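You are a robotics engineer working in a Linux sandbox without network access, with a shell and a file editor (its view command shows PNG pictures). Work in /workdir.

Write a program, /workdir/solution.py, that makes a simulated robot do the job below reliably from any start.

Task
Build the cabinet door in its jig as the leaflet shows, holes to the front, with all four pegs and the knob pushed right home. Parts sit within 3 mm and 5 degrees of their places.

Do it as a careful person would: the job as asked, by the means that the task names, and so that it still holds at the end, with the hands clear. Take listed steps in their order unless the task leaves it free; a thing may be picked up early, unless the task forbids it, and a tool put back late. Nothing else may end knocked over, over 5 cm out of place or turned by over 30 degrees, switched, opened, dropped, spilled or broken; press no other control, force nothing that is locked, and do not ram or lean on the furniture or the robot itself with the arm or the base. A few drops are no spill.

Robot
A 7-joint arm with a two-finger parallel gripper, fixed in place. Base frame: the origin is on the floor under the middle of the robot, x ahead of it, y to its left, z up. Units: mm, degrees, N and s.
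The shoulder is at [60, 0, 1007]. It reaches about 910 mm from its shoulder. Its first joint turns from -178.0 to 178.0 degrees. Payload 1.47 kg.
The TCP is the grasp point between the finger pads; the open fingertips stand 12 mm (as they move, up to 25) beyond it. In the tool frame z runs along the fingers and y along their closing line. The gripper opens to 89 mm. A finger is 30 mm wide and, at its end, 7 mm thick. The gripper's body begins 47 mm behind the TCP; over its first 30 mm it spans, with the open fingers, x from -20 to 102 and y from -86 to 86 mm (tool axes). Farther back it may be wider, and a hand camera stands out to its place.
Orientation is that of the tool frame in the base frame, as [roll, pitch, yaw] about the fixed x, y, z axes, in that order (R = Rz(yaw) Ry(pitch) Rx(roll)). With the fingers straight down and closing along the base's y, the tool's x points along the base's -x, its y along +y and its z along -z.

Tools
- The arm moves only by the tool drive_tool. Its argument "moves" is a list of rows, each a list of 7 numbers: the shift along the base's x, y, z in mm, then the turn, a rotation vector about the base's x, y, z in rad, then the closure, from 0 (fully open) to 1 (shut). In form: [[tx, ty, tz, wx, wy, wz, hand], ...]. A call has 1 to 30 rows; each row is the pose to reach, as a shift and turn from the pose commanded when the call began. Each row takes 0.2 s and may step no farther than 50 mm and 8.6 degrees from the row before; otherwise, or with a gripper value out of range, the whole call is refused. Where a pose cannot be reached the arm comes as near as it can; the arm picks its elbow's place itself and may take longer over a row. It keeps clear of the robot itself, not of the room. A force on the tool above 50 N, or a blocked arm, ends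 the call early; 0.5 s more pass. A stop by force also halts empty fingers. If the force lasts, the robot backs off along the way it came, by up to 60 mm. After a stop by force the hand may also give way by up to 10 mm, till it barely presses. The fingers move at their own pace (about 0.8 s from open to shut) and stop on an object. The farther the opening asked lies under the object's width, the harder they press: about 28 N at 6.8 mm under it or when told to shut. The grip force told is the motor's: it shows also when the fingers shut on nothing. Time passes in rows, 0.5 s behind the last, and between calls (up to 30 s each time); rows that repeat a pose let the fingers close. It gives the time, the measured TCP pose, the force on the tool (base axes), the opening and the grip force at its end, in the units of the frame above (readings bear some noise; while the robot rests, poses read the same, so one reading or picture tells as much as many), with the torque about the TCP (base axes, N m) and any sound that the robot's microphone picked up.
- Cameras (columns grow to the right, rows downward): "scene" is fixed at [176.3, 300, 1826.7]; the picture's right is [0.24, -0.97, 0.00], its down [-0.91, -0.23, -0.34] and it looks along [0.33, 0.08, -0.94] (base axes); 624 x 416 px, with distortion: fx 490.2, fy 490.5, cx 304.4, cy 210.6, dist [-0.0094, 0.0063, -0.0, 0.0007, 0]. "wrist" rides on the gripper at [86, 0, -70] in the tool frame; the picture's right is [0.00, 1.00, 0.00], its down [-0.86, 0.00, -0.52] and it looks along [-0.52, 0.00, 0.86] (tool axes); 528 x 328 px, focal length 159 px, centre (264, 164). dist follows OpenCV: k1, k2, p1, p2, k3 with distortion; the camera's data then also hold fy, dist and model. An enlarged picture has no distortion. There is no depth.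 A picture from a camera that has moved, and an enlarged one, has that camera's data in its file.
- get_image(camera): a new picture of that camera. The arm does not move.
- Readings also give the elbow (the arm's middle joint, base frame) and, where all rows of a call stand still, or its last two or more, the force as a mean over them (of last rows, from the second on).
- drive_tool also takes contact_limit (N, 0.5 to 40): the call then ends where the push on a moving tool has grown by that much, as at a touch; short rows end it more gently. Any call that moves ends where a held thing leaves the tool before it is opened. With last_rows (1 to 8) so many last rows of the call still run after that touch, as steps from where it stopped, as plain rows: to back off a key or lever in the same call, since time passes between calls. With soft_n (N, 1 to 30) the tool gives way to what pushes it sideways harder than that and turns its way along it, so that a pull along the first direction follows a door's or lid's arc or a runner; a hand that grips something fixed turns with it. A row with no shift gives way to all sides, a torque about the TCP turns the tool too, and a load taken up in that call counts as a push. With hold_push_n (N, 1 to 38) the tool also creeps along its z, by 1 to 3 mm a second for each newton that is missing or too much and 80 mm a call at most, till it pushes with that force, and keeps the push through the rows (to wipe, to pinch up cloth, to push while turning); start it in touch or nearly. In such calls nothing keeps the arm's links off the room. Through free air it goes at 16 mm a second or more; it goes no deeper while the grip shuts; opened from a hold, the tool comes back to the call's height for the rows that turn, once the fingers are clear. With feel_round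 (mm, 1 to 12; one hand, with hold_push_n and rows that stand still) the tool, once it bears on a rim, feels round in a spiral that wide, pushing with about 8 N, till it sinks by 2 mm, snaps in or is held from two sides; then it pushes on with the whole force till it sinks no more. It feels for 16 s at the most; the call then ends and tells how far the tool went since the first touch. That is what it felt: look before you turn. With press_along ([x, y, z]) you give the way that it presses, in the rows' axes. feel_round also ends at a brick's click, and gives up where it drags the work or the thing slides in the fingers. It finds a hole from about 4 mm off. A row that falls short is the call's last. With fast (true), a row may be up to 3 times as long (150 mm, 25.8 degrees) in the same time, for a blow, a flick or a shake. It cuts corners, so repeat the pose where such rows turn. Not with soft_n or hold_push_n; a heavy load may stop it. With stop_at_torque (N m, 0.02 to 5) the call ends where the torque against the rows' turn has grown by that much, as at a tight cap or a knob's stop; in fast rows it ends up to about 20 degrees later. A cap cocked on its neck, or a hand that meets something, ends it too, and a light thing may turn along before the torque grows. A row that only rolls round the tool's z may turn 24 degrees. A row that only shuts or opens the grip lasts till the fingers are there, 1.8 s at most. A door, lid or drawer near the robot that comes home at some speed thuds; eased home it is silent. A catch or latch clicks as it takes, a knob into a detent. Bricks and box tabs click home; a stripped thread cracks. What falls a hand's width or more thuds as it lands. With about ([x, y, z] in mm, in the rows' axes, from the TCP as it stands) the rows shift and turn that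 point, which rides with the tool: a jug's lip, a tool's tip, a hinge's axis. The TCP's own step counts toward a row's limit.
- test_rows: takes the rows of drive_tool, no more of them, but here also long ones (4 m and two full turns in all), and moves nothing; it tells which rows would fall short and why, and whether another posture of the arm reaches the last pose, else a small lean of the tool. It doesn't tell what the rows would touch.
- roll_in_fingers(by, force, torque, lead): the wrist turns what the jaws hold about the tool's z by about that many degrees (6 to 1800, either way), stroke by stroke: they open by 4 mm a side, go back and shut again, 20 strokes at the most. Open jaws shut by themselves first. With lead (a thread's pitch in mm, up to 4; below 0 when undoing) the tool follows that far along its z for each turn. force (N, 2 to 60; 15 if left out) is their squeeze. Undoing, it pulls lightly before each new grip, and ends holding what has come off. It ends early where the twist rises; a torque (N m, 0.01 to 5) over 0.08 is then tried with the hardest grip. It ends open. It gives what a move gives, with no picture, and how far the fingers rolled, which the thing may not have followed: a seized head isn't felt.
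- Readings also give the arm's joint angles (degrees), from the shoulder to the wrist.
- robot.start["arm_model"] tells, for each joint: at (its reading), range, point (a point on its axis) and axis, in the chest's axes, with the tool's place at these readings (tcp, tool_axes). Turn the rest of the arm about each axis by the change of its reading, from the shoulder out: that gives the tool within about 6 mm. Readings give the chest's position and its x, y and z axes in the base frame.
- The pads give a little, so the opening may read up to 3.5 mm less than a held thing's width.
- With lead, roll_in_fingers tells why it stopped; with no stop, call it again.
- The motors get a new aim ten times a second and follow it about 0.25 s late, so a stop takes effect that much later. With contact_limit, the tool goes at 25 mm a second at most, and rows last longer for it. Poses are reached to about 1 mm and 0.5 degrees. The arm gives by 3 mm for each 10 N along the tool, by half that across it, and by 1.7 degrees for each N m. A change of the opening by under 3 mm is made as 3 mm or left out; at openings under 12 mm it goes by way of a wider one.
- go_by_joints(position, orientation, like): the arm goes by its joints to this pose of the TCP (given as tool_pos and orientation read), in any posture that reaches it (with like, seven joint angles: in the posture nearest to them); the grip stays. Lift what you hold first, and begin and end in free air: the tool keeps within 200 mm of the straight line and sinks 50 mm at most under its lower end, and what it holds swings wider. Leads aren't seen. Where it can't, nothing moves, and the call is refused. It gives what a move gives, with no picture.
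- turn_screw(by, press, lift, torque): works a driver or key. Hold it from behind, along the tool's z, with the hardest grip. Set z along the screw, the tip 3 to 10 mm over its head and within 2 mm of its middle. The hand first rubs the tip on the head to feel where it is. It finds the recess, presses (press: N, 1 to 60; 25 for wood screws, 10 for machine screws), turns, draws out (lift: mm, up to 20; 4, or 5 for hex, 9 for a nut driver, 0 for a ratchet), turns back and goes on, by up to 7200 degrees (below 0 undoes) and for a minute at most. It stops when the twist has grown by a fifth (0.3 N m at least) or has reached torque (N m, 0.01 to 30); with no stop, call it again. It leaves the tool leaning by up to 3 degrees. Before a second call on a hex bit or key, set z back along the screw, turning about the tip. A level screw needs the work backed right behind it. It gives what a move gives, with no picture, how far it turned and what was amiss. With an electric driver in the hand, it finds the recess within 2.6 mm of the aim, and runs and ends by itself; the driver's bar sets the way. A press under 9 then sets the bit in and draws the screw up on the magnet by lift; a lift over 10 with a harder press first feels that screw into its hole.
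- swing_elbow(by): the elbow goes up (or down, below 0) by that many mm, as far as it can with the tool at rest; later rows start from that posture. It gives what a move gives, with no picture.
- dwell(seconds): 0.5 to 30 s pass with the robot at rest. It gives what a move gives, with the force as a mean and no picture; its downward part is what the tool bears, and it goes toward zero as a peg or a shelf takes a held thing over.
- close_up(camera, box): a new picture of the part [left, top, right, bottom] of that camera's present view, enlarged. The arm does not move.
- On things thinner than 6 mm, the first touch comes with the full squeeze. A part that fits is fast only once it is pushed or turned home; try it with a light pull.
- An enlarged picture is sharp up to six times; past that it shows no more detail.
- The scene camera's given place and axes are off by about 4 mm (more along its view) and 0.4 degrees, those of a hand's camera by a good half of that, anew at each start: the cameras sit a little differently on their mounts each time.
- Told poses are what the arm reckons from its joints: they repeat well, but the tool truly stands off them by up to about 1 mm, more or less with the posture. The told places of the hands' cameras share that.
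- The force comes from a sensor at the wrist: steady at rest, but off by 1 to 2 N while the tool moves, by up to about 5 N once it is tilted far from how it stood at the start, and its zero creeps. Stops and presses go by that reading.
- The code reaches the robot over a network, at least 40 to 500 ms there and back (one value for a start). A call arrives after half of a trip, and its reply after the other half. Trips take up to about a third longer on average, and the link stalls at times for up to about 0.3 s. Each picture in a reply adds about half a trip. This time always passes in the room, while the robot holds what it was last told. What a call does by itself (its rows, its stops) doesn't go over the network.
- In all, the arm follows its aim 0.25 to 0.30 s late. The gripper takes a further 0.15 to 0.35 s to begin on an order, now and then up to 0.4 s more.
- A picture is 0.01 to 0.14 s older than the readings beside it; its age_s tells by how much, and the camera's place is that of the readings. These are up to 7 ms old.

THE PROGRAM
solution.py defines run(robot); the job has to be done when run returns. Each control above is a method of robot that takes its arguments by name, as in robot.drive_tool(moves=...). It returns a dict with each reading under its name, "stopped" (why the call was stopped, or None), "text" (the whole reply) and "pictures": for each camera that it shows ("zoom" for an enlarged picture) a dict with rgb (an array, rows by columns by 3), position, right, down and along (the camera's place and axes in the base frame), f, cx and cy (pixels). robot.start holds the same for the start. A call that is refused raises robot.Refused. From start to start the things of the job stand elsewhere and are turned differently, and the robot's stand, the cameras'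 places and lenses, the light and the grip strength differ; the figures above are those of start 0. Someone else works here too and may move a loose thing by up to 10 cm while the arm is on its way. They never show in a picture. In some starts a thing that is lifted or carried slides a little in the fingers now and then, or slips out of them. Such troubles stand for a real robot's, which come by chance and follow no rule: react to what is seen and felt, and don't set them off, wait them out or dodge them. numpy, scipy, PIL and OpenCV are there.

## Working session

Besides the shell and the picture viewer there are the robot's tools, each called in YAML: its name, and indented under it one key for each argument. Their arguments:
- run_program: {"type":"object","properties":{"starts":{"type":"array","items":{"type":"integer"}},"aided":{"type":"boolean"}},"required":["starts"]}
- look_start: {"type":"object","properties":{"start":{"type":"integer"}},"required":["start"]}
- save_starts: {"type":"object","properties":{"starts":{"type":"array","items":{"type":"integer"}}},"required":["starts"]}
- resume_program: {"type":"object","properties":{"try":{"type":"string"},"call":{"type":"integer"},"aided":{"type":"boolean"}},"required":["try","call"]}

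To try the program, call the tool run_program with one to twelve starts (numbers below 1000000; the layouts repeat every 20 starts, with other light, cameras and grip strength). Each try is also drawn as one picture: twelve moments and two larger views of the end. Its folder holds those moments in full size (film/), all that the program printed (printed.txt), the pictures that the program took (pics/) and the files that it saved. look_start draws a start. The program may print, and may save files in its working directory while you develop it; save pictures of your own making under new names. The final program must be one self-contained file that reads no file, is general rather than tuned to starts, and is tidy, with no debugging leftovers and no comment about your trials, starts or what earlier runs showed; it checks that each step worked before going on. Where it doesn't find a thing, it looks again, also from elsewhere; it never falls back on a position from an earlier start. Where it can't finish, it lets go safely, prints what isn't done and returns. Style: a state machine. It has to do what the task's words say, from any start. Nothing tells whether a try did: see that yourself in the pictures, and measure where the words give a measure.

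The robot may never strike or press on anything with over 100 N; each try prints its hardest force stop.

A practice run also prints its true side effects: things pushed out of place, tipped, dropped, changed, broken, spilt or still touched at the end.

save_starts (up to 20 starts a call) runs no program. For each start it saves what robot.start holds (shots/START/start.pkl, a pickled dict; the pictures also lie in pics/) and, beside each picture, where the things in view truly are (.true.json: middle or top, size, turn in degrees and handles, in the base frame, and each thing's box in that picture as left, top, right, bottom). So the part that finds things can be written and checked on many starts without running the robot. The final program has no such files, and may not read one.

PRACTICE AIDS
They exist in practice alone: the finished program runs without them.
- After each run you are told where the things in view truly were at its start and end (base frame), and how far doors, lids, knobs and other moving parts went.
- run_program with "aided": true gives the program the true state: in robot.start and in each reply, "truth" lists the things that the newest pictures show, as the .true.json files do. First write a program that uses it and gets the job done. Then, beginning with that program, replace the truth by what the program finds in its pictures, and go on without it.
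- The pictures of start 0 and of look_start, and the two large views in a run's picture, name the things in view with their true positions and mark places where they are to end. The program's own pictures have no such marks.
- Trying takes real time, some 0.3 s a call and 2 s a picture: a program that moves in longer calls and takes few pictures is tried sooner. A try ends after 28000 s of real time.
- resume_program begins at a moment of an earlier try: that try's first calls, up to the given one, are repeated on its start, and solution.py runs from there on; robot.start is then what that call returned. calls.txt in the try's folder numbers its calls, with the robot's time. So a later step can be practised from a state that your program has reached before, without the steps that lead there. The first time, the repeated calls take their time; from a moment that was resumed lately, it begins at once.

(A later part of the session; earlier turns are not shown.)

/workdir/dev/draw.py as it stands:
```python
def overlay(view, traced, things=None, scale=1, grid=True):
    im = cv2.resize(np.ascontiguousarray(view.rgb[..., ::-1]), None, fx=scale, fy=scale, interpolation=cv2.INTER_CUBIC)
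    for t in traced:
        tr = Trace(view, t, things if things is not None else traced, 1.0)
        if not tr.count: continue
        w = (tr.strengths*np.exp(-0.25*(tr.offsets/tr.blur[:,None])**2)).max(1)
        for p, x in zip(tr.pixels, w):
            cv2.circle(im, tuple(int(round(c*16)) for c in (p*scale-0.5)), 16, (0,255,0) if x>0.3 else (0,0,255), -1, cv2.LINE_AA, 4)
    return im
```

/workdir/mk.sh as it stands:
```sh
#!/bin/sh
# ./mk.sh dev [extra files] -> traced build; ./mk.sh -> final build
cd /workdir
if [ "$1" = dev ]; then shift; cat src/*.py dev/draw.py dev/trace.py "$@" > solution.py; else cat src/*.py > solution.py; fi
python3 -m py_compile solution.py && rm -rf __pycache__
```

```bash
cd /workdir && cat src/50_arm.py src/60_bench.py
```

```text
# ---------------------------------------------------------------------------
# Moving and looking
# ---------------------------------------------------------------------------

class Trouble(Exception):
    """A step did not work."""


class Slip(Trouble):
    """What the fingers held has left them."""


class NoWay(Trouble):
    """The hand can't get to a pose."""


class Limbs:
    """The arm in a posture, as a string of balls."""

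    RADIUS = 62.0

    def __init__(self, kinematics, joints):
        self.tool, points, axes = kinematics.forward(joints)
        forearm = points[4] - np.array([[300, 0], [170, 0], [70, 55], [0, 55]]) @ axes[4:6]
        knees = [points[1], points[3], *forearm, apply(self.tool, [0, 0, -270])]
        self.allowed = kinematics.allows(joints, points)
        self.centres = np.vstack([np.linspace(a, b, 4, endpoint=False) for a, b in zip(knees[1:], knees)])

    def clearance(self, things, enough):
        return min(thing.shape.distance(apply(inv(thing.pose), self.centres), enough + self.RADIUS)
                   for thing in things) - self.RADIUS


class Arm:
    """The robot's moves. `aim` is the pose commanded, `pose` the pose measured."""

    ROOM = 14.0         # the clearance kept on long ways
    STIFFNESS = 2.0     # N a mm, about
    CLUTTER = patch(shift(z=BENCH_TOP + 45), span(4000), span(4000))       # what may lie about unknown
    # Postures on the way: how much of the first joint's and of the others' turns is done, and how far it is raised.
    DETOURS = [None, (0.5, 0.5, 12), (0, 1, 0), (1, 0, 0), (0, 0.5, 20), (1, 0.5, 20)]

    def __init__(self, robot):
        self.robot, self.kinematics = robot, Kinematics(robot.start)
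        self.held = None        # the thing in the fingers
        self.in_hand = None     # its pose in tool axes
        self.snapped = False    # a snap has been heard
        self._note(robot.start)
        self.aim, self.closure = self.pose, 0.0
        self.readings = 1       # on how many readings the aim rests

    @property
    def grip(self):
        return Grip(inv(self.in_hand), self.gap)

    def call(self, control, **arguments):
        try:
            return getattr(self.robot, control)(**arguments)
        except self.robot.Refused as refusal:
            raise Trouble(f'{control} was refused: {refusal}') from None

    def _note(self, reply):
        self.pose = shift(*reply['tool_pos'])
        self.pose[:3, :3] = Rotation.from_euler('xyz', reply['orientation'], degrees=True).as_matrix()
        self.joints, self.force = np.array(reply['joint angles']), np.array(reply['ft_force'])
        self.gap = reply['finger_gap']
        if self.held:
            self.held.pose = self.pose @ self.in_hand

    def _arrive(self, reply, goal):
        """Take in a move's reply; tell whether the move ran to its end."""
        self._note(reply)
        self.snapped |= 'snap' in reply['text']
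        touched = 'as much as was asked' in (reply['stopped'] or '')
        if self.held and (self.gap < 2 or 'left the tool' in reply['text']):
            self.aim, self.readings, self.held = self.pose, 0, None
            raise Slip('the part has left the fingers')
        if touched:
            way = six_of(inv(self.aim) @ goal)
            share = six_of(inv(self.aim) @ self.pose)[:3] @ way[:3] / max(way[:3] @ way[:3], 1.0)
            self.aim, self.readings = self.aim @ nudge(share * way), 0
        elif reply['stopped'] or 'out of reach' in reply['text']:
            self.aim, self.readings = self.pose, 0
            raise Trouble(reply['stopped']) if reply['stopped'] else NoWay('a pose is out of reach')
        else:
            self.aim = goal
        return not touched

    def rest(self):
        """Take the aim, which shifts when the hand gives way to a touch, from how the tool stands in free air."""
        self.readings = min(self.readings + 1, 6)
        self.aim = self.aim @ nudge(six_of(inv(self.aim) @ self.pose) / self.readings)

    def follow(self, poses, limit=None):
        """Go through poses, one a row; False if a touch of `limit` N ended the move."""
        options = {'contact_limit': float(limit)} if limit else {}
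        for some in np.array_split(poses, 1 + len(poses) // 25):
            rows = [[*(pose - self.aim)[:3, 3].tolist(), *np.radians(six_of(pose @ inv(self.aim))[3:]).tolist(),
                     self.closure] for pose in some]
            if not self._arrive(self.call('drive_tool', moves=rows, **options), some[-1]):
                return False
        return True

    def drive(self, goal, pace=25.0, limit=None):
        """Go straight to a pose at `pace` mm a row."""
        distance, angle = apart(self.aim, goal)
        shares = np.linspace(0, 1, 2 + int(max(distance / pace, angle / 6)))[1:]
        return self.follow([self.aim @ nudge(share * six_of(inv(self.aim) @ goal)) for share in shares], limit)

    def shove(self, way, force, far, idle):
        """Push on by up to `far` mm till a force is felt, keeping to the line while the arm bends; then ease off.

        `idle` is the force read in free air. Tells whether the force was reached."""
        start, attitude, pushed = self.pose[:3, 3], turned_like(self.aim), False
        for _ in range(int(far / 2 + force)):
            gone, felt = self.pose[:3, 3] - start, self.force - idle
            pushed = -felt @ way >= force
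            if pushed or gone @ way > far:
                break
            aside = np.cross(way, np.cross(0.8 * (felt / self.STIFFNESS - gone), way)).clip(-1.5, 1.5)
            ahead = np.clip((force + felt @ way) / self.STIFFNESS, 1.5, 3)
            self.drive(shift(*(aside + ahead * way)) @ self.aim)
        self.drive(shift(*self.pose[:3, 3]) @ attitude, 5)
        return pushed

    def swing(self, first, last, straight):
        """Go from one stop (pose, joints) to the next, so that the joints come to stand as it says."""
        misses = [six_of(inv(self.kinematics.forward(joints)[0]) @ pose) for pose, joints in (first, last)]
        way = np.hstack([list(self.kinematics.way(first[1], last[1], 40, straight)), np.linspace(*misses, 40)])

        def poses(way):
            return [self.kinematics.forward(point[:7])[0] @ nudge(point[7:]) for point in way]

        rows = np.cumsum([0] + [max(np.divide(apart(a, b), [40, 7])) for a, b in itertools.pairwise(poses(way))])
        even = np.linspace(0, rows[-1], 2 + int(rows[-1]))[1:]
        self.follow(poses(np.transpose([np.interp(even, rows, column) for column in way.T])))

    def set_gap(self, gap):
        closure = float(np.clip(1 - gap / FULL_GAP, 0, 1))
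        if closure != self.closure:
            self.closure = closure
            self.drive(self.aim)

    def narrow(self, gap, things):
        """Narrow the empty fingers, once they are clear of what may stand between them."""
        def clear(pose):
            return hand_at(pose, gap).clearance(things, 8) >= 8

        if not clear(self.aim):
            self.drive(next(filter(clear, map(first, self._exits(self.aim, self.joints, things))), self.aim))
        self.set_gap(gap)

    def clearance(self, pose, things, enough):
        """The clearance of the hand and of what it holds at a pose, up to `enough`."""
        enough = hand_at(pose, self.gap).clearance(things, enough)
        return Thing(self.held.shape, pose @ self.in_hand).clearance(things, enough) if self.held else enough

    def _roomy(self, pose, things):
        """Whether the hand is well clear at a pose, and what it holds would be clear after sliding down."""
        return (self.clearance(pose, [self.CLUTTER, *things], self.ROOM) >= self.ROOM
                and not (self.held and self.clearance(shift(z=-25) @ pose, things, 0) < 0))

    def _exits(self, pose, joints, things):
        """The roomy stops (pose, joints) at a pose, straight above it, and above it toward the robot."""
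        stops, least = [(pose, joints)], self.clearance(pose, things, 0.5) - 0.5
        for way in (Z, Z - 0.6 * unit(pose[:3, 3] * [1, 1, 0])):
            raised = joints
            for rise in (25, 50, 85, 125, 170, 220, 280):
                above = shift(*(rise * way)) @ pose
                raised = self.kinematics.solve(above, raised, relax=False)
                if raised is None or self.clearance(above, things, 0) < least:
                    break
                stops.append((above, raised))
            else:
                break
        return [stop for stop in stops if self._roomy(stop[0], things)]

    def _swings_freely(self, first, last, straight, things):
        count = 3 + int(np.abs((last - first) * [3, 3, 2, 2, 1.5, 1.5, 1]).max() / 6)
        path = (Limbs(self.kinematics, joints) for joints in self.kinematics.way(first, last, count, straight))
        return all((limbs.allowed or not straight) and self._roomy(limbs.tool, things)
                   and limbs.clearance(things, self.ROOM) > self.ROOM - 0.1 for limbs in path)

    def _route(self, goal, things):
        """A free way to a pose: its stops (over its start, perhaps a detour, over its end), and if it is straight.

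        What is held goes straight if it can, so as to stay over the bench."""
        ups = self._exits(self.aim, self.joints, things)
        postures = sorted(self.kinematics.postures(goal),
                          key=lambda entry: entry[0] + np.abs(entry[1] - self.joints).max() / (30 if self.held else 70))
        for _, posture in postures:
            downs = self._exits(goal, posture, things)
            pairs = sorted(itertools.product(ups, downs), key=lambda pair: pair[0][0][2, 3] + pair[1][0][2, 3])
            manners = [(None, True)] * bool(self.held) + [(detour, False) for detour in self.DETOURS]
            for (detour, straight), (up, down) in itertools.product(manners, pairs):
                stops = [up, down]
                if detour:
                    slewed, bent, raised = detour
                    between = up[1] + np.r_[slewed, [bent] * 6] * (down[1] - up[1]) - raised * np.eye(7)[1]
                    stops.insert(1, (self.kinematics.forward(between)[0], between))
                if all(self._swings_freely(a[1], b[1], straight, things) for a, b in zip(stops, stops[1:])):
                    return stops, straight
        raise NoWay('there is no free way' if postures else 'a pose is out of reach')

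    def _untangle(self):
        """If the shoulder has drifted till it stands turned round, turn it back, with the hand high over all things."""
        bearing = heading(self.pose[:3, 3])
        if self.held or abs(self.joints[0] - bearing) + abs(self.joints[2]) < 225:
            return
        posture = [float(bearing), 0, 0, 88, 0, 92, 0]
        high = self.kinematics.forward(posture)[0]
        with contextlib.suppress(NoWay):
            self.drive(shift(z=(high - self.aim)[2, 3]) @ self.aim @ turn(Z, -self.joints[6] / 10), limit=12)
        if (high - self.pose)[2, 3] < 70:
            angles = Rotation.from_matrix(high[:3, :3]).as_euler('xyz', degrees=True).tolist()
            reply = self.call('go_by_joints', position=high[:3, 3].tolist(), orientation=angles, like=posture)
            self._arrive(reply, high)

    def travel(self, goal, things):
        """Go to a pose through free air: up, across and down, as low as things allow."""
        self._untangle()
        self.rest()
        stops, straight = self._route(goal, things)
        if apart(self.aim, stops[0][0])[0] > 1:
            self.drive(stops[0][0])
        for first, last in zip(stops, stops[1:]):
            self.swing(first, last, straight)
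        planned, present = (self.kinematics.forward(joints)[1][3] for joints in (stops[-1][1], self.joints))
        if np.linalg.norm(planned - present) > 50 and present[2] < planned[2]:
            with contextlib.suppress(NoWay):
                self._arrive(self.call('swing_elbow', by=float(planned[2] - present[2] + 10)), self.aim)
        self.rest()
        if apart(self.aim, goal)[0] > 2:
            self.drive(goal, 15)
            self.rest()


class Eyes:
    def __init__(self, robot, arm):
        self.arm = arm
        self.mounts = {'wrist': Mount(sees_arm=False), 'scene': Mount(sees_arm=True)}
        self.whole = {name: View(robot.start['pictures'][name], mount) for name, mount in self.mounts.items()}
        self.on_hand = inv(arm.pose) @ self.whole['wrist'].told
        self.calm = arm.pose    # where the arm is known to have come to rest

    def look(self, camera, points, border=8.0):
        """An enlarged picture of these points and `border` mm round them."""
        arm, whole = self.arm, self.whole[camera]
        if self.calm is not arm.pose:       # a picture is a little old, and might show the end of the last move
            time.sleep(0.3)
            self.calm = arm.pose
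        if camera == 'wrist':
            whole.told = arm.pose @ self.on_hand
        pixels, depth = whole.project(np.asarray(points, float))
        room = border * whole.focal[0] / np.maximum(depth[:, None], 50)
        low = (pixels - room).min(axis=0).clip(0, whole.size)
        high = (pixels + room).max(axis=0).clip(0, whole.size)
        half = whole.size / 2 * np.clip(((high - low) / whole.size).max(), 1 / 6, 0.99)
        middle = np.clip((low + high) / 2, half, whole.size - half)
        frame_box = np.r_[middle - half, middle + half].round().astype(int).tolist()
        picture = arm.call('close_up', camera=camera, box=frame_box)['pictures']['zoom']
        return View(picture, self.mounts[camera], hand_at(arm.pose, arm.gap))


# ---------------------------------------------------------------------------
# What is known about the bench
# ---------------------------------------------------------------------------

SEEN = 0.3      # the rating from which on a thing counts as seen


def first(entry):
    return entry[0]


def find_level(views, shape, area, things):
    """The fixture of a shape that stands on an area, or None."""
    swarm = Swarm(views, shape, [area, *things])

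    def best(poses):
        return max((swarm.examine(pose @ yaw, level=True) for pose in poses for yaw in turns(Z, 2)), key=first)

    _, thing = best(swarm.climb(swarm.scatter([UPRIGHT], area), free=False)[:4])
    rating, thing = best(thing.pose @ shift(x) for x in (-14, -7, 0, 7, 14))    # one step of it may pass for the next
    return Thing(shape, on_bench(thing.pose)) if rating > 0.8 * SEEN else None


def hollowness(views, thing, others):
    """Above zero if the views show dark where a thing should have holes and grooves; below if they don't."""
    total = 0.0
    for view, (middle, outward, across) in itertools.product(views, HOLLOWS[thing.shape]):
        points = apply(thing.pose, middle + np.outer([-6.8, 6.8, -1.5, 0, 1.5], across))
        pixels, depth = view.project(points)
        facing = unit(view.pose[:3, 3] - points[3]) @ thing.pose[:3, :3] @ outward
        if facing > max(0.2, 0.35 * depth[3] / view.focal[0]) and view.shows(points, others).all():
            light = view.read(view.image, pixels).mean(axis=1)
            total += np.clip((light[:2].min() - light[2:].min()) / 5 - 1, -1, 1)
    return total


class Bench:
    def __init__(self, jig, steps):
        self.jig, self.steps = jig, steps
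        self.kinds = {step.kind.shape: step.kind for step in steps}
        self.top = patch(jig.pose, [-480, 680], [-215, 165])
        self.bounds = Thing(Shape([box(span(3000), [-230, 900], [-300, 0]),
                                   box(span(3000), [165, 900], [0, 270])]), jig.pose)
        self.fixtures = {JIG: jig}
        self.loose = []
        self.phantoms = []      # parts that were not there at a closer look

    @property
    def door(self):
        return [step.part for step in self.steps if step.part]

    def things(self, but=None):
        return [thing for thing in [*self.fixtures.values(), *self.door, *self.loose] if thing is not but]

    def obstacles(self, but=None):
        return [self.bounds] + self.things(but)

    def stock(self, kind):
        return [part for part in self.loose if part.shape is kind.shape]

    def missing(self, kind):
        return sum(step.kind is kind and not step.part for step in self.steps) - len(self.stock(kind))

    def slots(self, shape):
        """The fixture that holds parts of a shape, and their seats on it."""
        if shape in (END_RAIL, MIDDLE_RAIL):
            return self.fixtures[RAIL_RACK], [shift(0, y, 89) for y in ((-80, 80) if shape is END_RAIL else [0])]
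        if shape is PANEL:
            return self.fixtures[PANEL_RACK], [shift(0, y, 68.5) for y in (-35, 35)]
        if shape is PEG:
            return self.fixtures[TRAY], [shift(x, 0, 26) for x in range(-95, 40, 10)]
        return self.fixtures[TRAY], [shift(82.5, 0, 32.5) @ turn(X, -90)] if shape is KNOB else []

    def slotted(self, shape):
        """The poses in which a part may stand in its slots: upright, or leaning as far as they let it."""
        rack, seats = self.slots(shape)
        leans = () if shape is PEG else (0, -3.5, 3.5)
        return [rack.pose @ shift(y=-lean) @ seat @ turn(X, lean) for seat in seats for lean in leans]

    def slotted_near(self, shape, pose, mm, degrees):
        slots = [slot @ flip for slot in self.slotted(shape) for flip in HALF_TURNS]
        return [slot for slot in slots if np.less(apart(slot, pose), [mm, degrees]).all()]

    def settled(self, part):
        """The pose in which a part lies level on what is right under it, or None."""
        kind, attitude, others = self.kinds[part.shape], turned_like(part.pose), self.obstacles(but=part)
        ups = [(attitude @ symmetry @ inv(rest))[:3, 2] for rest in kind.rests for symmetry in kind.symmetries]
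        up = max(ups, key=lambda up: up[2])
        lean = np.degrees(np.arccos(min(up[2], 1)))
        pose = shift(*part.place[:2]) @ resting(part.shape, turn(unit(np.cross(up, Z)), lean) @ attitude)
        levels = np.unique(np.round(4 * np.concatenate([fixture.corners[:, 2] for fixture in self.fixtures.values()])))
        under = np.abs(levels / 4 + pose[2, 3] - part.place[2]) < 6
        for level in levels[under | (np.abs(levels / 4 - part.corners[:, 2].min()) < 1)] / 4:
            if lean < 35 and abs(Thing(part.shape, shift(z=level - 3) @ pose).clearance(others, 0) + 3) < 0.4:
                return shift(z=level) @ pose
        return None

    # -- Bringing it up to date --

    def let_settle(self, part):
        pose = self.settled(part)
        part.pose = part.pose if pose is None else pose

    def find_fixtures(self, views):
        """Find the racks and the tray, and bring the views in line with them; tell whether all are found."""
        new = [shape for shape in (RAIL_RACK, PANEL_RACK, TRAY) if shape not in self.fixtures]
        for shape in new:
            if fixture := find_level(views, shape, self.top, self.obstacles()):
                if shape is PANEL_RACK:     # it is square, and its slots run along the jig
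                    fixture.pose = min((fixture.pose @ yaw for yaw in turns(Z, 4)),
                                       key=lambda pose: apart(pose, self.jig.pose)[1])
                self.fixtures[shape] = fixture
        doubts = {view.mount: doubt(0.7, 0.2) for view in views}
        doubts.update({self.fixtures[shape]: doubt([2, 2, 0.3], [0, 0, 1]) for shape in new if shape in self.fixtures})
        measure(views, list(self.fixtures.values()), self.things(), doubts, 3)
        return len(self.fixtures) == 4

    def sightings(self, swarm, poses):
        """(rating, part) for what the views show near these poses: lying anyhow, standing in a slot, or level."""
        found = []
        for pose in poses:
            rating, part = swarm.examine(pose, level=False)
            found.append((0.85 * rating, part))
            if near := [slot for guess in (pose, part.pose) for slot in self.slotted_near(part.shape, guess, 5, 3)]:
                found.append(swarm.examine(near[0], level=True, play=0.6))
            elif (level := self.settled(part)) is not None:
                found.append(swarm.examine(level, level=True))
        return found

    def add(self, swarm, poses, least):
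        """Add the missing parts that the views show near these poses."""
        found = []
        for rating, part in self.sightings(swarm, poses):
            disproved = sum(phantom.shape is part.shape and apart(phantom.pose, part.pose)[0] < 8
                            for phantom in self.phantoms)
            found.append((rating * 0.8 ** disproved, part))
        for rating, part in sorted(found, key=first, reverse=True):
            counted = any(other.shape.distance(apply(inv(other.pose), [part.place]), 1) < 1 for other in self.loose)
            apart_enough = not counted and part.clearance(self.loose, 0) > -3
            if rating > least and self.missing(self.kinds[part.shape]) and apart_enough:
                self.loose.append(part)

    def right_way(self, views, part, shape, known):
        """(score, pose) for the half turn in which a shape's holes and grooves best suit the views of a part."""
        poses = [part.pose @ flip for flip in HALF_TURNS]
        scores = [hollowness(views, Thing(shape, pose), self.things(but=part))
                  + 0.2 * np.diag(inv(self.jig.pose) @ pose)[1:3].sum() for pose in poses]
        scores[0] += part in known and shape is part.shape
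        return max(zip(scores, poses), key=first)

    def take_stock(self, views, doubted):
        """Find all loose parts anew: where they were (but a doubted one), in their slots, or anywhere on the bench."""
        for part in self.loose[:]:
            rating, seen = Swarm(views, part.shape, self.obstacles(but=part)).examine(part.pose, level=True)
            if rating < 1.3 * SEEN or np.abs(seen.corners - part.corners).max() > 3 or part is doubted:
                self.loose.remove(part)
        known, kinds = self.loose[:], sorted(self.kinds.values(), key=lambda kind: -kind.shape.radius)
        for anywhere, least in ((False, 0.8 * SEEN), (True, 1.4 * SEEN), (True, SEEN)):
            for kind in kinds:
                poses = self.slotted(kind.shape)
                if self.missing(kind) and (anywhere or poses):
                    swarm = Swarm(views, kind.shape, self.obstacles())
                    if anywhere:
                        poses = swarm.climb(swarm.scatter(kind.rests, self.top, 40), free=True)
                    self.add(swarm, poses, least)
        pair = [part for part in self.loose if part.shape in STILES]
        shapes = max(itertools.permutations([part.shape for part in pair]), key=lambda shapes: sum(
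            self.right_way(views, part, shape, known)[0] for part, shape in zip(pair, shapes)))
        for part, shape in zip(pair, shapes):
            part.shape = shape
        for part in self.loose:
            if part.shape in HOLLOWS:
                part.pose = self.right_way(views, part, part.shape, known)[1]

    def confirm(self, views, part):
        """Measure a loose part anew; tell whether it is there."""
        swarm = Swarm(views, part.shape, self.obstacles(but=part))
        self.loose.remove(part)
        found = self.sightings(swarm, [part.pose])
        if max(found, key=first)[0] < 0.55:
            strays = CHANCE.normal(size=(2, 3000, 3)) * CHANCE.random((3000, 1))
            guesses = part.pose @ nudges(12 * strays[0], 12 * strays[1] / part.shape.levers)
            guesses = swarm.climb(guesses, True)[:4] + self.slotted_near(part.shape, part.pose, 12, 9)
            found += [(0.9 * rating, seen) for rating, seen in self.sightings(swarm, guesses)]
        self.loose.insert(0, part)
        rating, seen = max(found, key=first)
        if rating > 0.8 * SEEN:
            part.pose = seen.pose
        else:
            self.phantoms.append(part)
        return part not in self.phantoms
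```

```bash
cd /workdir && cat src/65_plan.py
```

```text
# ---------------------------------------------------------------------------
# Planning: which part to take, in which grip, and where to put it
# ---------------------------------------------------------------------------

HOVER = 60.0        # how far behind a grip the hand stops to look
STAND_OFF = 7.0     # how far before an opening a part is lined up
SPARE_PLACES = list(itertools.product((100, 30, 0, -30, -100), (-110, -95, -125, -80, -140, -155)))   # before the jig
STILE_PLACES = [(0, -175), (0, -191)]       # more of them, for a stile only


@dataclass(eq=False)
class Berth:
    """A place for a part, and the way into it, in the axes of the thing that takes it."""

    host: Thing
    seat: np.ndarray
    way: np.ndarray
    mouth: float            # how far from the seat the part has to enter
    lead: np.ndarray        # from where it is brought before the mouth
    final: bool = False     # it is the part's place in the door
    early: float = 0.0      # how far before the seat the part may be let go

    def __post_init__(self):
        self.nominal = self.host.pose

    def pose(self, out=0.0):
        return self.host.pose @ shift(*(-out * self.way)) @ self.seat

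    @property
    def inward(self):
        return self.host.pose[:3, :3] @ self.way

    @property
    def porch(self):
        return self.host.pose @ shift(*(self.lead - (self.mouth + STAND_OFF) * self.way)) @ self.seat

    @property
    def give(self):
        """How far the host yields to a push."""
        return DOOR_GIVE * (self.seat[2, 3] - 70) * self.way[1]

    def proud(self, part):
        """How far a part is from being right in."""
        return (self.seat[:3, 3] - apply(inv(self.host.pose), part.place)) @ self.way

    def holds(self, part, slack=0.0):
        """Whether a part is in the mouth, or within `slack` mm of it."""
        return apart(part.pose, self.pose())[0] < self.mouth + slack


@dataclass(eq=False)
class Plan:
    part: Thing
    start: np.ndarray       # the part's pose, among those that its symmetry allows
    grip: Grip
    tipped: bool = False    # the grip tips the part into that pose
    berth: Berth = None
    gap: float = 0.0        # the opening with which the hand comes to the part
    means: str = 'grasp'    # or 'drag', or 'lever'

    def pick(self):
        return self.start @ self.grip.pose

    @property
    def hover(self):
        return self.pick @ shift(z=-HOVER)


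def slant_cost(tool):
    """A hand is best that closes level and points down, or else away from the robot."""
    return 20 * (1 + tool[2, 2]) + 60 * abs(tool[2, 1]) + 20 * max(0, -tool[:2, 2] @ unit(tool[:2, 3]))


def turning_cost(a, b):
    return 2 * (3 - np.sum(a[:3, :3] * b[:3, :3]))


def moving_cost(a, b):
    turning = turning_cost(a, b)
    return turning + 3 * (turning > 0.1) + np.linalg.norm((a - b)[:3, 3]) / 30


def cheapest(options, surcharge):
    """Of (cost, option) pairs, the one that costs least with its surcharge, or (inf, None)."""
    best = (np.inf, None)
    for cost, option in sorted(options, key=first):
        if cost >= best[0]:
            break
        cost += surcharge(option)
        if cost < best[0]:
            best = (cost, option)
    return best


class Planner:
    """Plans the next move of one of the leaflet's steps."""

    def __init__(self, arm, bench, step):
        self.arm, self.bench, self.step = arm, bench, step
        self.postures, self.openings, self.failed = {}, {}, []
        door = joined(bench.door, bench.jig.pose) if bench.door else copy.copy(bench.jig)
        self.home = Berth(door, step.seat, Y if step.kind.plug else -Z, step.kind.mouth, -50 * Y, final=True)
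        self.homes = [self.home]
        if step.kind.shape is PANEL:        # if it can't be lifted over the rails' tenons, it may pass between them
            self.home.early = 24
            self.homes.append(replace(self.home, mouth=118, early=18))
        if step.kind.shape is KNOB_STILE:   # with a finger under it, it can be set on the tenons' ends
            self.homes.append(replace(self.home, early=18))

    def posture(self, pose):
        """The cost of the easiest posture that reaches a pose, and the wrist's roll in it."""
        key = (*(pose[:3, :3] * 8).round().ravel(), *(pose[:3, 3] / 6).round())
        if key not in self.postures:
            kinematics, fixed = self.arm.kinematics, [self.bench.bounds, *self.bench.door]
            self.postures[key] = min([(cost, joints[6]) for cost, joints in kinematics.postures(pose)
                                      if Limbs(kinematics, joints).clearance(fixed, 16) > 15], default=(np.inf, 0))
        return self.postures[key]

    def strain(self, pose):
        """What it costs the arm to reach a pose; infinite if it can't."""
        return max(0.0, self.posture(pose)[0] - 15) / 2 + 2 * max(0.0, 10 - self.arm.kinematics.slack(pose))

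    def opening(self, part, pose, grip, rooms=(16, 10, 5)):
        """The widest useful opening with which the hand gets to and from a part at a pose, or 0."""
        tool, others = pose @ grip.pose, self.bench.obstacles(but=part)
        if tool[2, 2] > 0.1 or hand_at(tool, grip.width).clearance(others, 1) < 1:
            return 0
        things = others + [Thing(part.shape, pose)] * (part is not self.arm.held)
        for room in rooms:
            gap = max(grip.width + room, 13)
            if (all(hand_at(tool @ shift(z=-back), gap).clearance(things, 1) >= 1 for back in (0, 12, 30, HOVER))
                    and all(hand_at(tool, gap - less).clearance(others, 1) >= 1 for less in range(16, room, 16))):
                return gap
        return 0

    def barred(self, part, poses):
        """Whether another loose part is in a part's way at one of these poses."""
        others = [other for other in self.bench.loose if other is not part]
        return any(Thing(part.shape, pose).clearance(others, 0) < -2.5 for pose in poses)

    def shortfall(self, part, grip, berth):
        """How far before its seat a part must be let go, for want of room for the hand; infinite if too far."""
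        outs = np.arange(0, berth.early + 1 + 8 * (part is self.arm.held), 3)
        return next((out for out in outs if self.opening(part, berth.pose(out), grip)), np.inf)

    def placing_cost(self, part, grip, berth):
        """What it costs to bring a part into a berth; infinite if the hand can't."""
        before = berth.pose(berth.mouth + STAND_OFF) @ grip.pose
        cost = self.shortfall(part, grip, berth) if self.arm.kinematics.slack(before) > 0 else np.inf
        if cost < np.inf:
            cost += max(self.strain(berth.porch @ grip.pose), self.strain(before)) + 40 * (berth in self.homes[1:])
        beyond = [shift(z=25) @ before] + [before @ shift(z=-HOVER)] * (not berth.final)
        return cost + 16 * sum(cost < np.inf and self.strain(pose) == np.inf for pose in beyond)

    def spare_places(self, part, attitude):
        """(room, berth) for a part on the bench, the roomiest first."""
        berths = [Berth(copy.copy(self.bench.jig), shift(x, y) @ resting(part.shape, attitude), -Z, 0, 20 * Z)
                  for x, y in SPARE_PLACES + STILE_PLACES * (part.shape in STILES)]
        rooms = [Thing(part.shape, berth.pose()).clearance(self.bench.things(but=part), 45) for berth in berths]
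        return sorted(zip(rooms, berths), key=lambda entry: -entry[0])

    def free_slots(self, part):
        rack, seats = self.bench.slots(part.shape)
        others = [thing for thing in self.bench.things(but=part) if thing is not rack]
        return [Berth(copy.copy(rack), seat @ yaw, -Z, 0 if part.shape is PEG else 28, 20 * Z)
                for seat in seats for yaw in turns(Z, 2)
                if part.shape is not KNOB and Thing(part.shape, rack.pose @ seat).clearance(others, 5) >= 5]

    def ledges(self, part):
        """Berths with room for a finger under a part: the rails' empty rack, their tenons, or the jig's blocks."""
        if part.shape is not self.step.kind.shape or part.shape not in (PANEL, *STILES):
            return []
        if part.shape is PANEL:
            leaning = shift(0, 42, 34) @ turn(X, -30) @ shift(0, -48, 3) @ turn(Z, -90) @ turn(X, 90)
            return [Berth(copy.copy(self.bench.fixtures[RAIL_RACK]), shift(y=y) @ leaning, -Z, 0, 20 * Z)
                    for y in (-55, -15)]
        if self.bench.door:
            return [replace(self.homes[-1], seat=self.step.seat @ turn(Z, 180), final=False)]
        leaning = shift(0, 34.5, 80) @ turn(X, -12) @ shift(0, FACE, 22.5)
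        return [Berth(copy.copy(self.bench.jig), leaning @ yaw, -Z, 0, 20 * Z) for yaw in turns(Z, 2)]

    def walls(self, part):
        """Berths for a flat panel against the sides of the racks and the jig that lie ahead of it, the nearest first.

        The host's origin is the pivot about which the panel can be raised there, and its y points into the wall."""
        berths, flat = [], part.shape is PANEL and part.place[2] < BENCH_TOP + 6
        for shape, yaw in itertools.product((RAIL_RACK, PANEL_RACK, JIG), turns(Z, 4)) if flat else []:
            axes, low = self.bench.fixtures[shape].pose @ yaw, apply(inv(yaw), shape.corners).min(axis=0)
            x, y, _ = apply(inv(axes), part.place)
            for along in np.unique(np.clip(x + np.arange(-12, 13, 6), low[0] + 35, -low[0] - 35)):
                host = Thing(shape, axes @ shift(along, low[1] - 3, 3))
                if abs(along - x) < (low[1] - y - 30) / 3:
                    berths += [Berth(host, shift(y=3) @ turn(X, 90) @ resting(PANEL, edge), Y, 10, 0 * Y)
                               for edge in (UPRIGHT, turn(Y, 90))]
        return sorted(berths, key=lambda berth: apart(berth.pose(), part.pose)[0])

    def perches(self, part):
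        """Groups of berths where a part can be set down for a new grip, the best first."""
        spare = [[berth for attitude in attitudes for room, berth in self.spare_places(part, attitude)[:2] if room > 6]
                 for attitudes in self.bench.kinds[part.shape].perches]
        yield spare.pop(0) if part.shape in STILES else self.free_slots(part)
        yield from [self.ledges(part), *spare]

    def stances(self, part):
        """A part's pose; for an upright panel also that tipped toward the robot, as far as its slot lets it."""
        foot = shift(*part.place[:2], BENCH_TOP + 17) @ turned_like(self.bench.jig.pose)
        upright = part.shape is PANEL and abs(part.pose[2, 1]) < 0.025
        return [part.pose] + [foot @ turn(X, 3.5) @ inv(foot) @ part.pose] * bool(upright)

    def _best(self, parts, grips, berths, useful=lambda berth: True):
        """The cheapest plan that takes one of the parts to one of the useful berths, or None."""
        useful = functools.lru_cache(maxsize=None)(useful)
        scene = np.array([part.pose for part in self.bench.loose]).tobytes()
        seats = [(berth.pose(), berth) for berth in berths]
        slants = {grip: [(slant_cost(seat @ grip.pose), berth) for seat, berth in seats
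                         if seat[2] @ grip.pose[:, 2] < 0.1] for grip in grips}
        least = {grip: min(map(first, options)) for grip, options in slants.items() if options}

        def berth_cost(part, grip, berth):
            cost = self.placing_cost(part, grip, berth) + turning_cost(berth.pose(), self.home.pose())
            return cost if cost < np.inf and useful(berth) else np.inf

        @functools.lru_cache(maxsize=None)
        def placing(part, grip):
            return cheapest(slants[grip], lambda berth: berth_cost(part, grip, berth))

        def surcharge(plan):
            key = (scene, plan.start.tobytes(), plan.grip)
            if key not in self.openings:
                rooms = (36, 28, 22, 16) if plan.grip.skew else (24, 18) if plan.tipped else (16, 10, 5)
                self.openings[key] = self.arm.kinematics.slack(plan.pick) > 0 and self.opening(
                    plan.part, plan.part.pose, Grip(inv(plan.part.pose) @ plan.pick, plan.grip.width), rooms)
            plan.gap = self.openings[key]
            cost, plan.berth = placing(plan.part, plan.grip) if plan.gap else (np.inf, None)
            if plan.berth:
                roll = self.posture(plan.berth.porch @ plan.grip.pose)[1] - self.posture(plan.pick)[1]
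                cost += abs(roll) / 30 + 2 * max(plan.grip.width + 16 - plan.gap, 0)
                cost += max(self.strain(plan.hover), self.strain(plan.pick)) - least[plan.grip]
            return cost

        parts = [part for part in parts if not self.barred(part, [shift(z=z) @ part.pose for z in range(6, 70, 4)])]
        starts = [(part, pose @ symmetry, pose is not part.pose) for part in parts for pose in self.stances(part)
                  for symmetry in self.bench.kinds[part.shape].symmetries]
        plans = [Plan(part, start @ grip.tip, grip, tipped) for part, start, tipped in starts for grip in least
                 if start[2] @ grip.tip @ grip.pose[:, 2] < 0.1]
        return cheapest([(plan.grip.cost + least[plan.grip] + 8 * plan.tipped + slant_cost(plan.pick)
                          + moving_cost(self.arm.pose, plan.pick), plan) for plan in plans], surcharge)[1]

    def _homeward(self, parts, groups):
        """A plan to the door, else to a perch from which one leads on, among so many groups; or None."""
        way_in = [self.home.pose(out) for out in np.arange(0, self.home.mouth + 2 * STAND_OFF, 4)]
        plan = self._best([part for part in parts if not self.barred(part, way_in)], self.step.kind.grips, self.homes)
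        for part in parts:
            for rank, berths in zip(range(0 if plan else groups), self.perches(part)):
                if plan := self._via(part, berths, lambda: self._homeward([part], rank)):
                    break
        return plan

    def _leads_on(self, part, berth, sequel):
        """Whether a function finds a plan once a part has been put into a berth."""
        pose, part.pose = part.pose, berth.pose()
        self.bench.let_settle(part)
        plan, part.pose = sequel(), pose
        return plan is not None

    def _via(self, part, berths, sequel):
        """A plan that takes a part to one of the berths, such that a function then finds a plan; or None."""
        handles = self.bench.kinds[part.shape].handles
        return self._best([part], handles, berths, lambda berth: self._leads_on(part, berth, sequel))

    def _free(self, part, tool, gap):
        """Whether the hand that slides a part can stand at a pose."""
        return hand_at(tool, gap).clearance(self.bench.obstacles(but=part), 2) > 1.5 and self.strain(tool) < 60

    def _lever(self, part):
        """A plan that pushes a flat panel against a wall, where it can be levered upright and then taken; or None."""
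        things = self.bench.things(but=part)
        for berth, symmetry, yaw in itertools.product(self.walls(part), HALF_TURNS, (0, 180)):
            start, pivot = shift(z=3) @ on_bench(part.pose @ symmetry @ inv(berth.seat)) @ berth.seat, berth.host.pose
            tool = pivot @ shift(0, 2 * berth.seat[1, 3] - 24, fingertip(FORK_GAP)) @ downward(yaw)
            plan = Plan(part, start, Grip(inv(berth.pose()) @ tool, 0), berth=berth, gap=FORK_GAP, means='lever')
            path = [start @ nudge(share * six_of(inv(start) @ berth.pose())) for share in np.linspace(0, 1, 7)]
            tools = [plan.hover, *(path @ plan.grip.pose), *(levering(tool, pivot, angle) for angle in (30, 60, 90))]
            if (apart(part.pose @ symmetry, berth.pose())[1] < 46
                    and all(self._free(part, pose, FORK_GAP) for pose in tools)
                    and all(Thing(PANEL, pose).clearance(things, 0) > -2.5 for pose in path)
                    and self._leads_on(part, replace(berth, seat=turn(X, -90) @ berth.seat),
                                       lambda: self._homeward([part], 2))):
                return plan
        return None

    def _drags(self, part):
        """Plans that slide a part under the shut fingertips to where it has more room, the best first.

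        A stile that stands top down is dragged across instead, which topples it."""
        jig, things = self.bench.jig.pose, self.bench.things(but=part)
        free = functools.partial(self._free, part, gap=0)

        def room(way):
            moved = Thing(part.shape, shift(*way) @ part.pose)
            depths = apply(inv(jig), moved.corners)[:, 1]
            return moved.clearance(things, 30) - 3 * np.abs(depths - depths.clip(-200, 120)).max()

        def worth(way):
            aside = abs(apply(inv(jig), part.place + way)[0]) * (part.shape is PANEL)
            return room(way) - aside / 8 - np.linalg.norm(way) / 20

        def passable(way, tool):
            return all(room(share * way) > min(room(0 * way), 0) - 1.5 and free(shift(*share * way) @ tool)
                       for share in np.linspace(0, 1, 5))

        tops = [shift(*point + 200 * Z * (1 - share)) @ turned_like(jig)
                for point in (part.place, part.place - 12 * jig[:3, 1])
                if (share := part.entry(point + 200 * Z, [point])[0]) < 1]
        tools = [top @ on_fingertips(downward(yaw, tilt) @ turn(Z, roll)) for tilt in (0, 15, 30, 42, 55)
                 for top in tops for roll in (0, 90, -90) for yaw in (0, 90, -90, 180) if tilt or not roll]
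        tools = [tool for tool in tools if free(tool) and free(tool @ shift(z=-HOVER))]
        ways = [far * (jig @ yaw)[:3, 0] for yaw in turns(Z, 8) for far in (15, 25, 40, 60, 90, 130)]
        gains = [(worth(way) - worth(0 * way), way) for way in ways]
        if part.shape in STILES and part.pose[2, 2] < -0.9:
            gains = [(np.inf, np.copysign(30, -120 - apply(inv(jig), part.place)[1]) * jig[:3, 1])]
        for gain, way in sorted(gains, key=first, reverse=True):
            berth = Berth(copy.copy(self.bench.jig), inv(jig) @ shift(*way) @ part.pose, -Z, 0, 0 * Z)
            for tool in itertools.islice((tool for tool in tools if gain > 2 and passable(way, tool)), 1):
                yield Plan(part, part.pose, Grip(inv(part.pose) @ tool, 0), berth=berth, means='drag')

    def _onward(self, parts):
        """A plan that brings one of the parts nearer to the door, if need be by levering or dragging it; or None."""
        if plan := self._homeward(parts, 3) or next(filter(None, map(self._lever, parts)), None):
            return plan
        for part in parts:
            for plan in itertools.islice(self._drags(part), 4):
                if self._leads_on(part, plan.berth, lambda: self._lever(part) or self._homeward([part], 2)):
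                    return plan
        return None

    def plan(self):
        """Bring a part of the step's kind nearer to the door, or else move a part that is in its way."""
        parts = self.bench.stock(self.step.kind)
        if plan := self._onward(parts):
            return plan
        seated = Thing(self.step.kind.shape, self.home.pose())
        for other in self.bench.loose:
            if other.clearance([seated] + [part for part in parts if part is not other], 45) < 45:
                for berths in self.perches(other):
                    if plan := self._via(other, berths, lambda: self._onward(parts)):
                        return plan
        if plan := next(itertools.chain(*map(self._drags, parts)), None):
            return plan
        raise Trouble(f'there is no way to grip the {self.step.name}')

    def room_to_tip(self, plan):
        """The nearest pose at which a part that is gripped askew has room to tip straight."""
        arm, obstacles = self.arm, self.bench.obstacles(but=plan.part)
        lag = max(apply(plan.start @ inv(plan.grip.tip) - plan.start, plan.part.shape.corners), key=np.linalg.norm)
        ways = [lag * [share, share, 0] + rise * Z for share in (0, 0.4, 0.8, 1.2) for rise in range(10, 130, 10)]
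        poses = [shift(*way) @ arm.aim for way in sorted(ways, key=np.linalg.norm)]
        return max(poses, key=lambda pose: arm.clearance(pose, obstacles, 5))

    def stops(self, berth):
        """The hand's poses on the way to a berth, such that a plug stays on the bench if it falls.

        It is taken away from the bench's edge first. The knob would tumble head first, so it is carried sidelong."""
        arm, part, tray = self.arm, self.arm.held, self.bench.fixtures[TRAY]
        x, y, _ = apply(inv(tray.pose), part.place)
        inland, porch = shift(*apply(tray.pose, [min(x, 0), max(y, 45), 80])), berth.porch

        def roll(pose):
            return self.posture(pose @ arm.grip.pose)[1]

        stops = [(inland @ turned_like(part.pose), arm.joints[6])] * self.bench.kinds[part.shape].plug
        if part.shape is KNOB:
            sidelong = min([porch @ turn(Z, side * 90 * berth.final) for side in SIDES],
                           key=lambda pose: 2 * abs(roll(pose) - roll(porch)) + abs(roll(pose) - arm.joints[6]))
            stops += [(inland @ turned_like(sidelong), roll(sidelong)), (sidelong, roll(porch))]
        tools = [pose @ arm.grip.pose for pose, near in stops if abs(roll(pose) - near) < 135]
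        return [tool for tool in tools if self.strain(tool) < 15
                and arm.clearance(tool, self.bench.obstacles(but=part), arm.ROOM) >= arm.ROOM]

    def plan_anew(self, failed):
        """For the part in the hand: a plan to a berth in place of a failed one, mostly for a new grip; or None."""
        arm, part = self.arm, self.arm.held
        grips = [Grip(symmetry @ arm.grip.pose, arm.gap) for symmetry in self.bench.kinds[part.shape].symmetries]
        untried = self.homes if failed.final and self.placing_cost(part, arm.grip, failed) == np.inf else []
        self.failed.append(failed.pose())
        for berths in itertools.chain([untried], self.perches(part)) if len(self.failed) < 4 else []:
            berths = [berth for berth in berths
                      if berth.final or all(apart(berth.pose(), pose)[0] > 9 for pose in self.failed)]
            options = [(slant_cost(berth.pose() @ grip.pose), Plan(part, arm.pose @ inv(grip.pose), grip, berth=berth))
                       for grip in grips for berth in berths]
            if plan := cheapest(options, lambda plan: self.placing_cost(part, plan.grip, plan.berth))[1]:
                return plan
        return None
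```

```bash
cd /workdir && ./mk.sh && cp solution.py v/solution_050.py && md5sum solution.py && wc -l solution.py && grep -n -i -E "truth|open\(|pickle|imwrite|debug|TODO" solution.py; python3 -m pyflakes solution.py 2>/dev/null; python3 -c "
import importlib.util
s=importlib.util.spec_from_file_location('s','solution.py'); m=importlib.util.module_from_spec(s); import sys; sys.modules['s']=m; s.loader.exec_module(m); print('imports ok', m.run)"; rm -rf __pycache__; df -h /workdir | tail -1; ps aux --sort=-%mem | head -5
```

```text
caa50ebeb02b5a909224378c13060671  solution.py
2335 solution.py
imports ok <function run at 0x7f48e65eb880>
/dev/vda        252G   28G   54G  35% /
USER       PID %CPU %MEM    VSZ   RSS TTY      STAT START   TIME COMMAND
root         1  0.5  0.3  67588 15004 ?        S<Ll Jan03   4:55 /process_api --firecracker-init --addr 0.0.0.0:2024 --max-ws-buffer-size 32768 --block-local-connections --log-vsock-port 5002 --control-vsock-port 5001 --listen-vsock-port 2024 --tcp-readiness-only --auth-required
agent    12568  0.0  0.1   7112  4224 ?        R    12:27   0:00 ps aux --sort=-%mem
agent     1417  0.0  0.0   5988  3340 ?        Ss   Jan03   0:00 bash /dev/fd/3
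```

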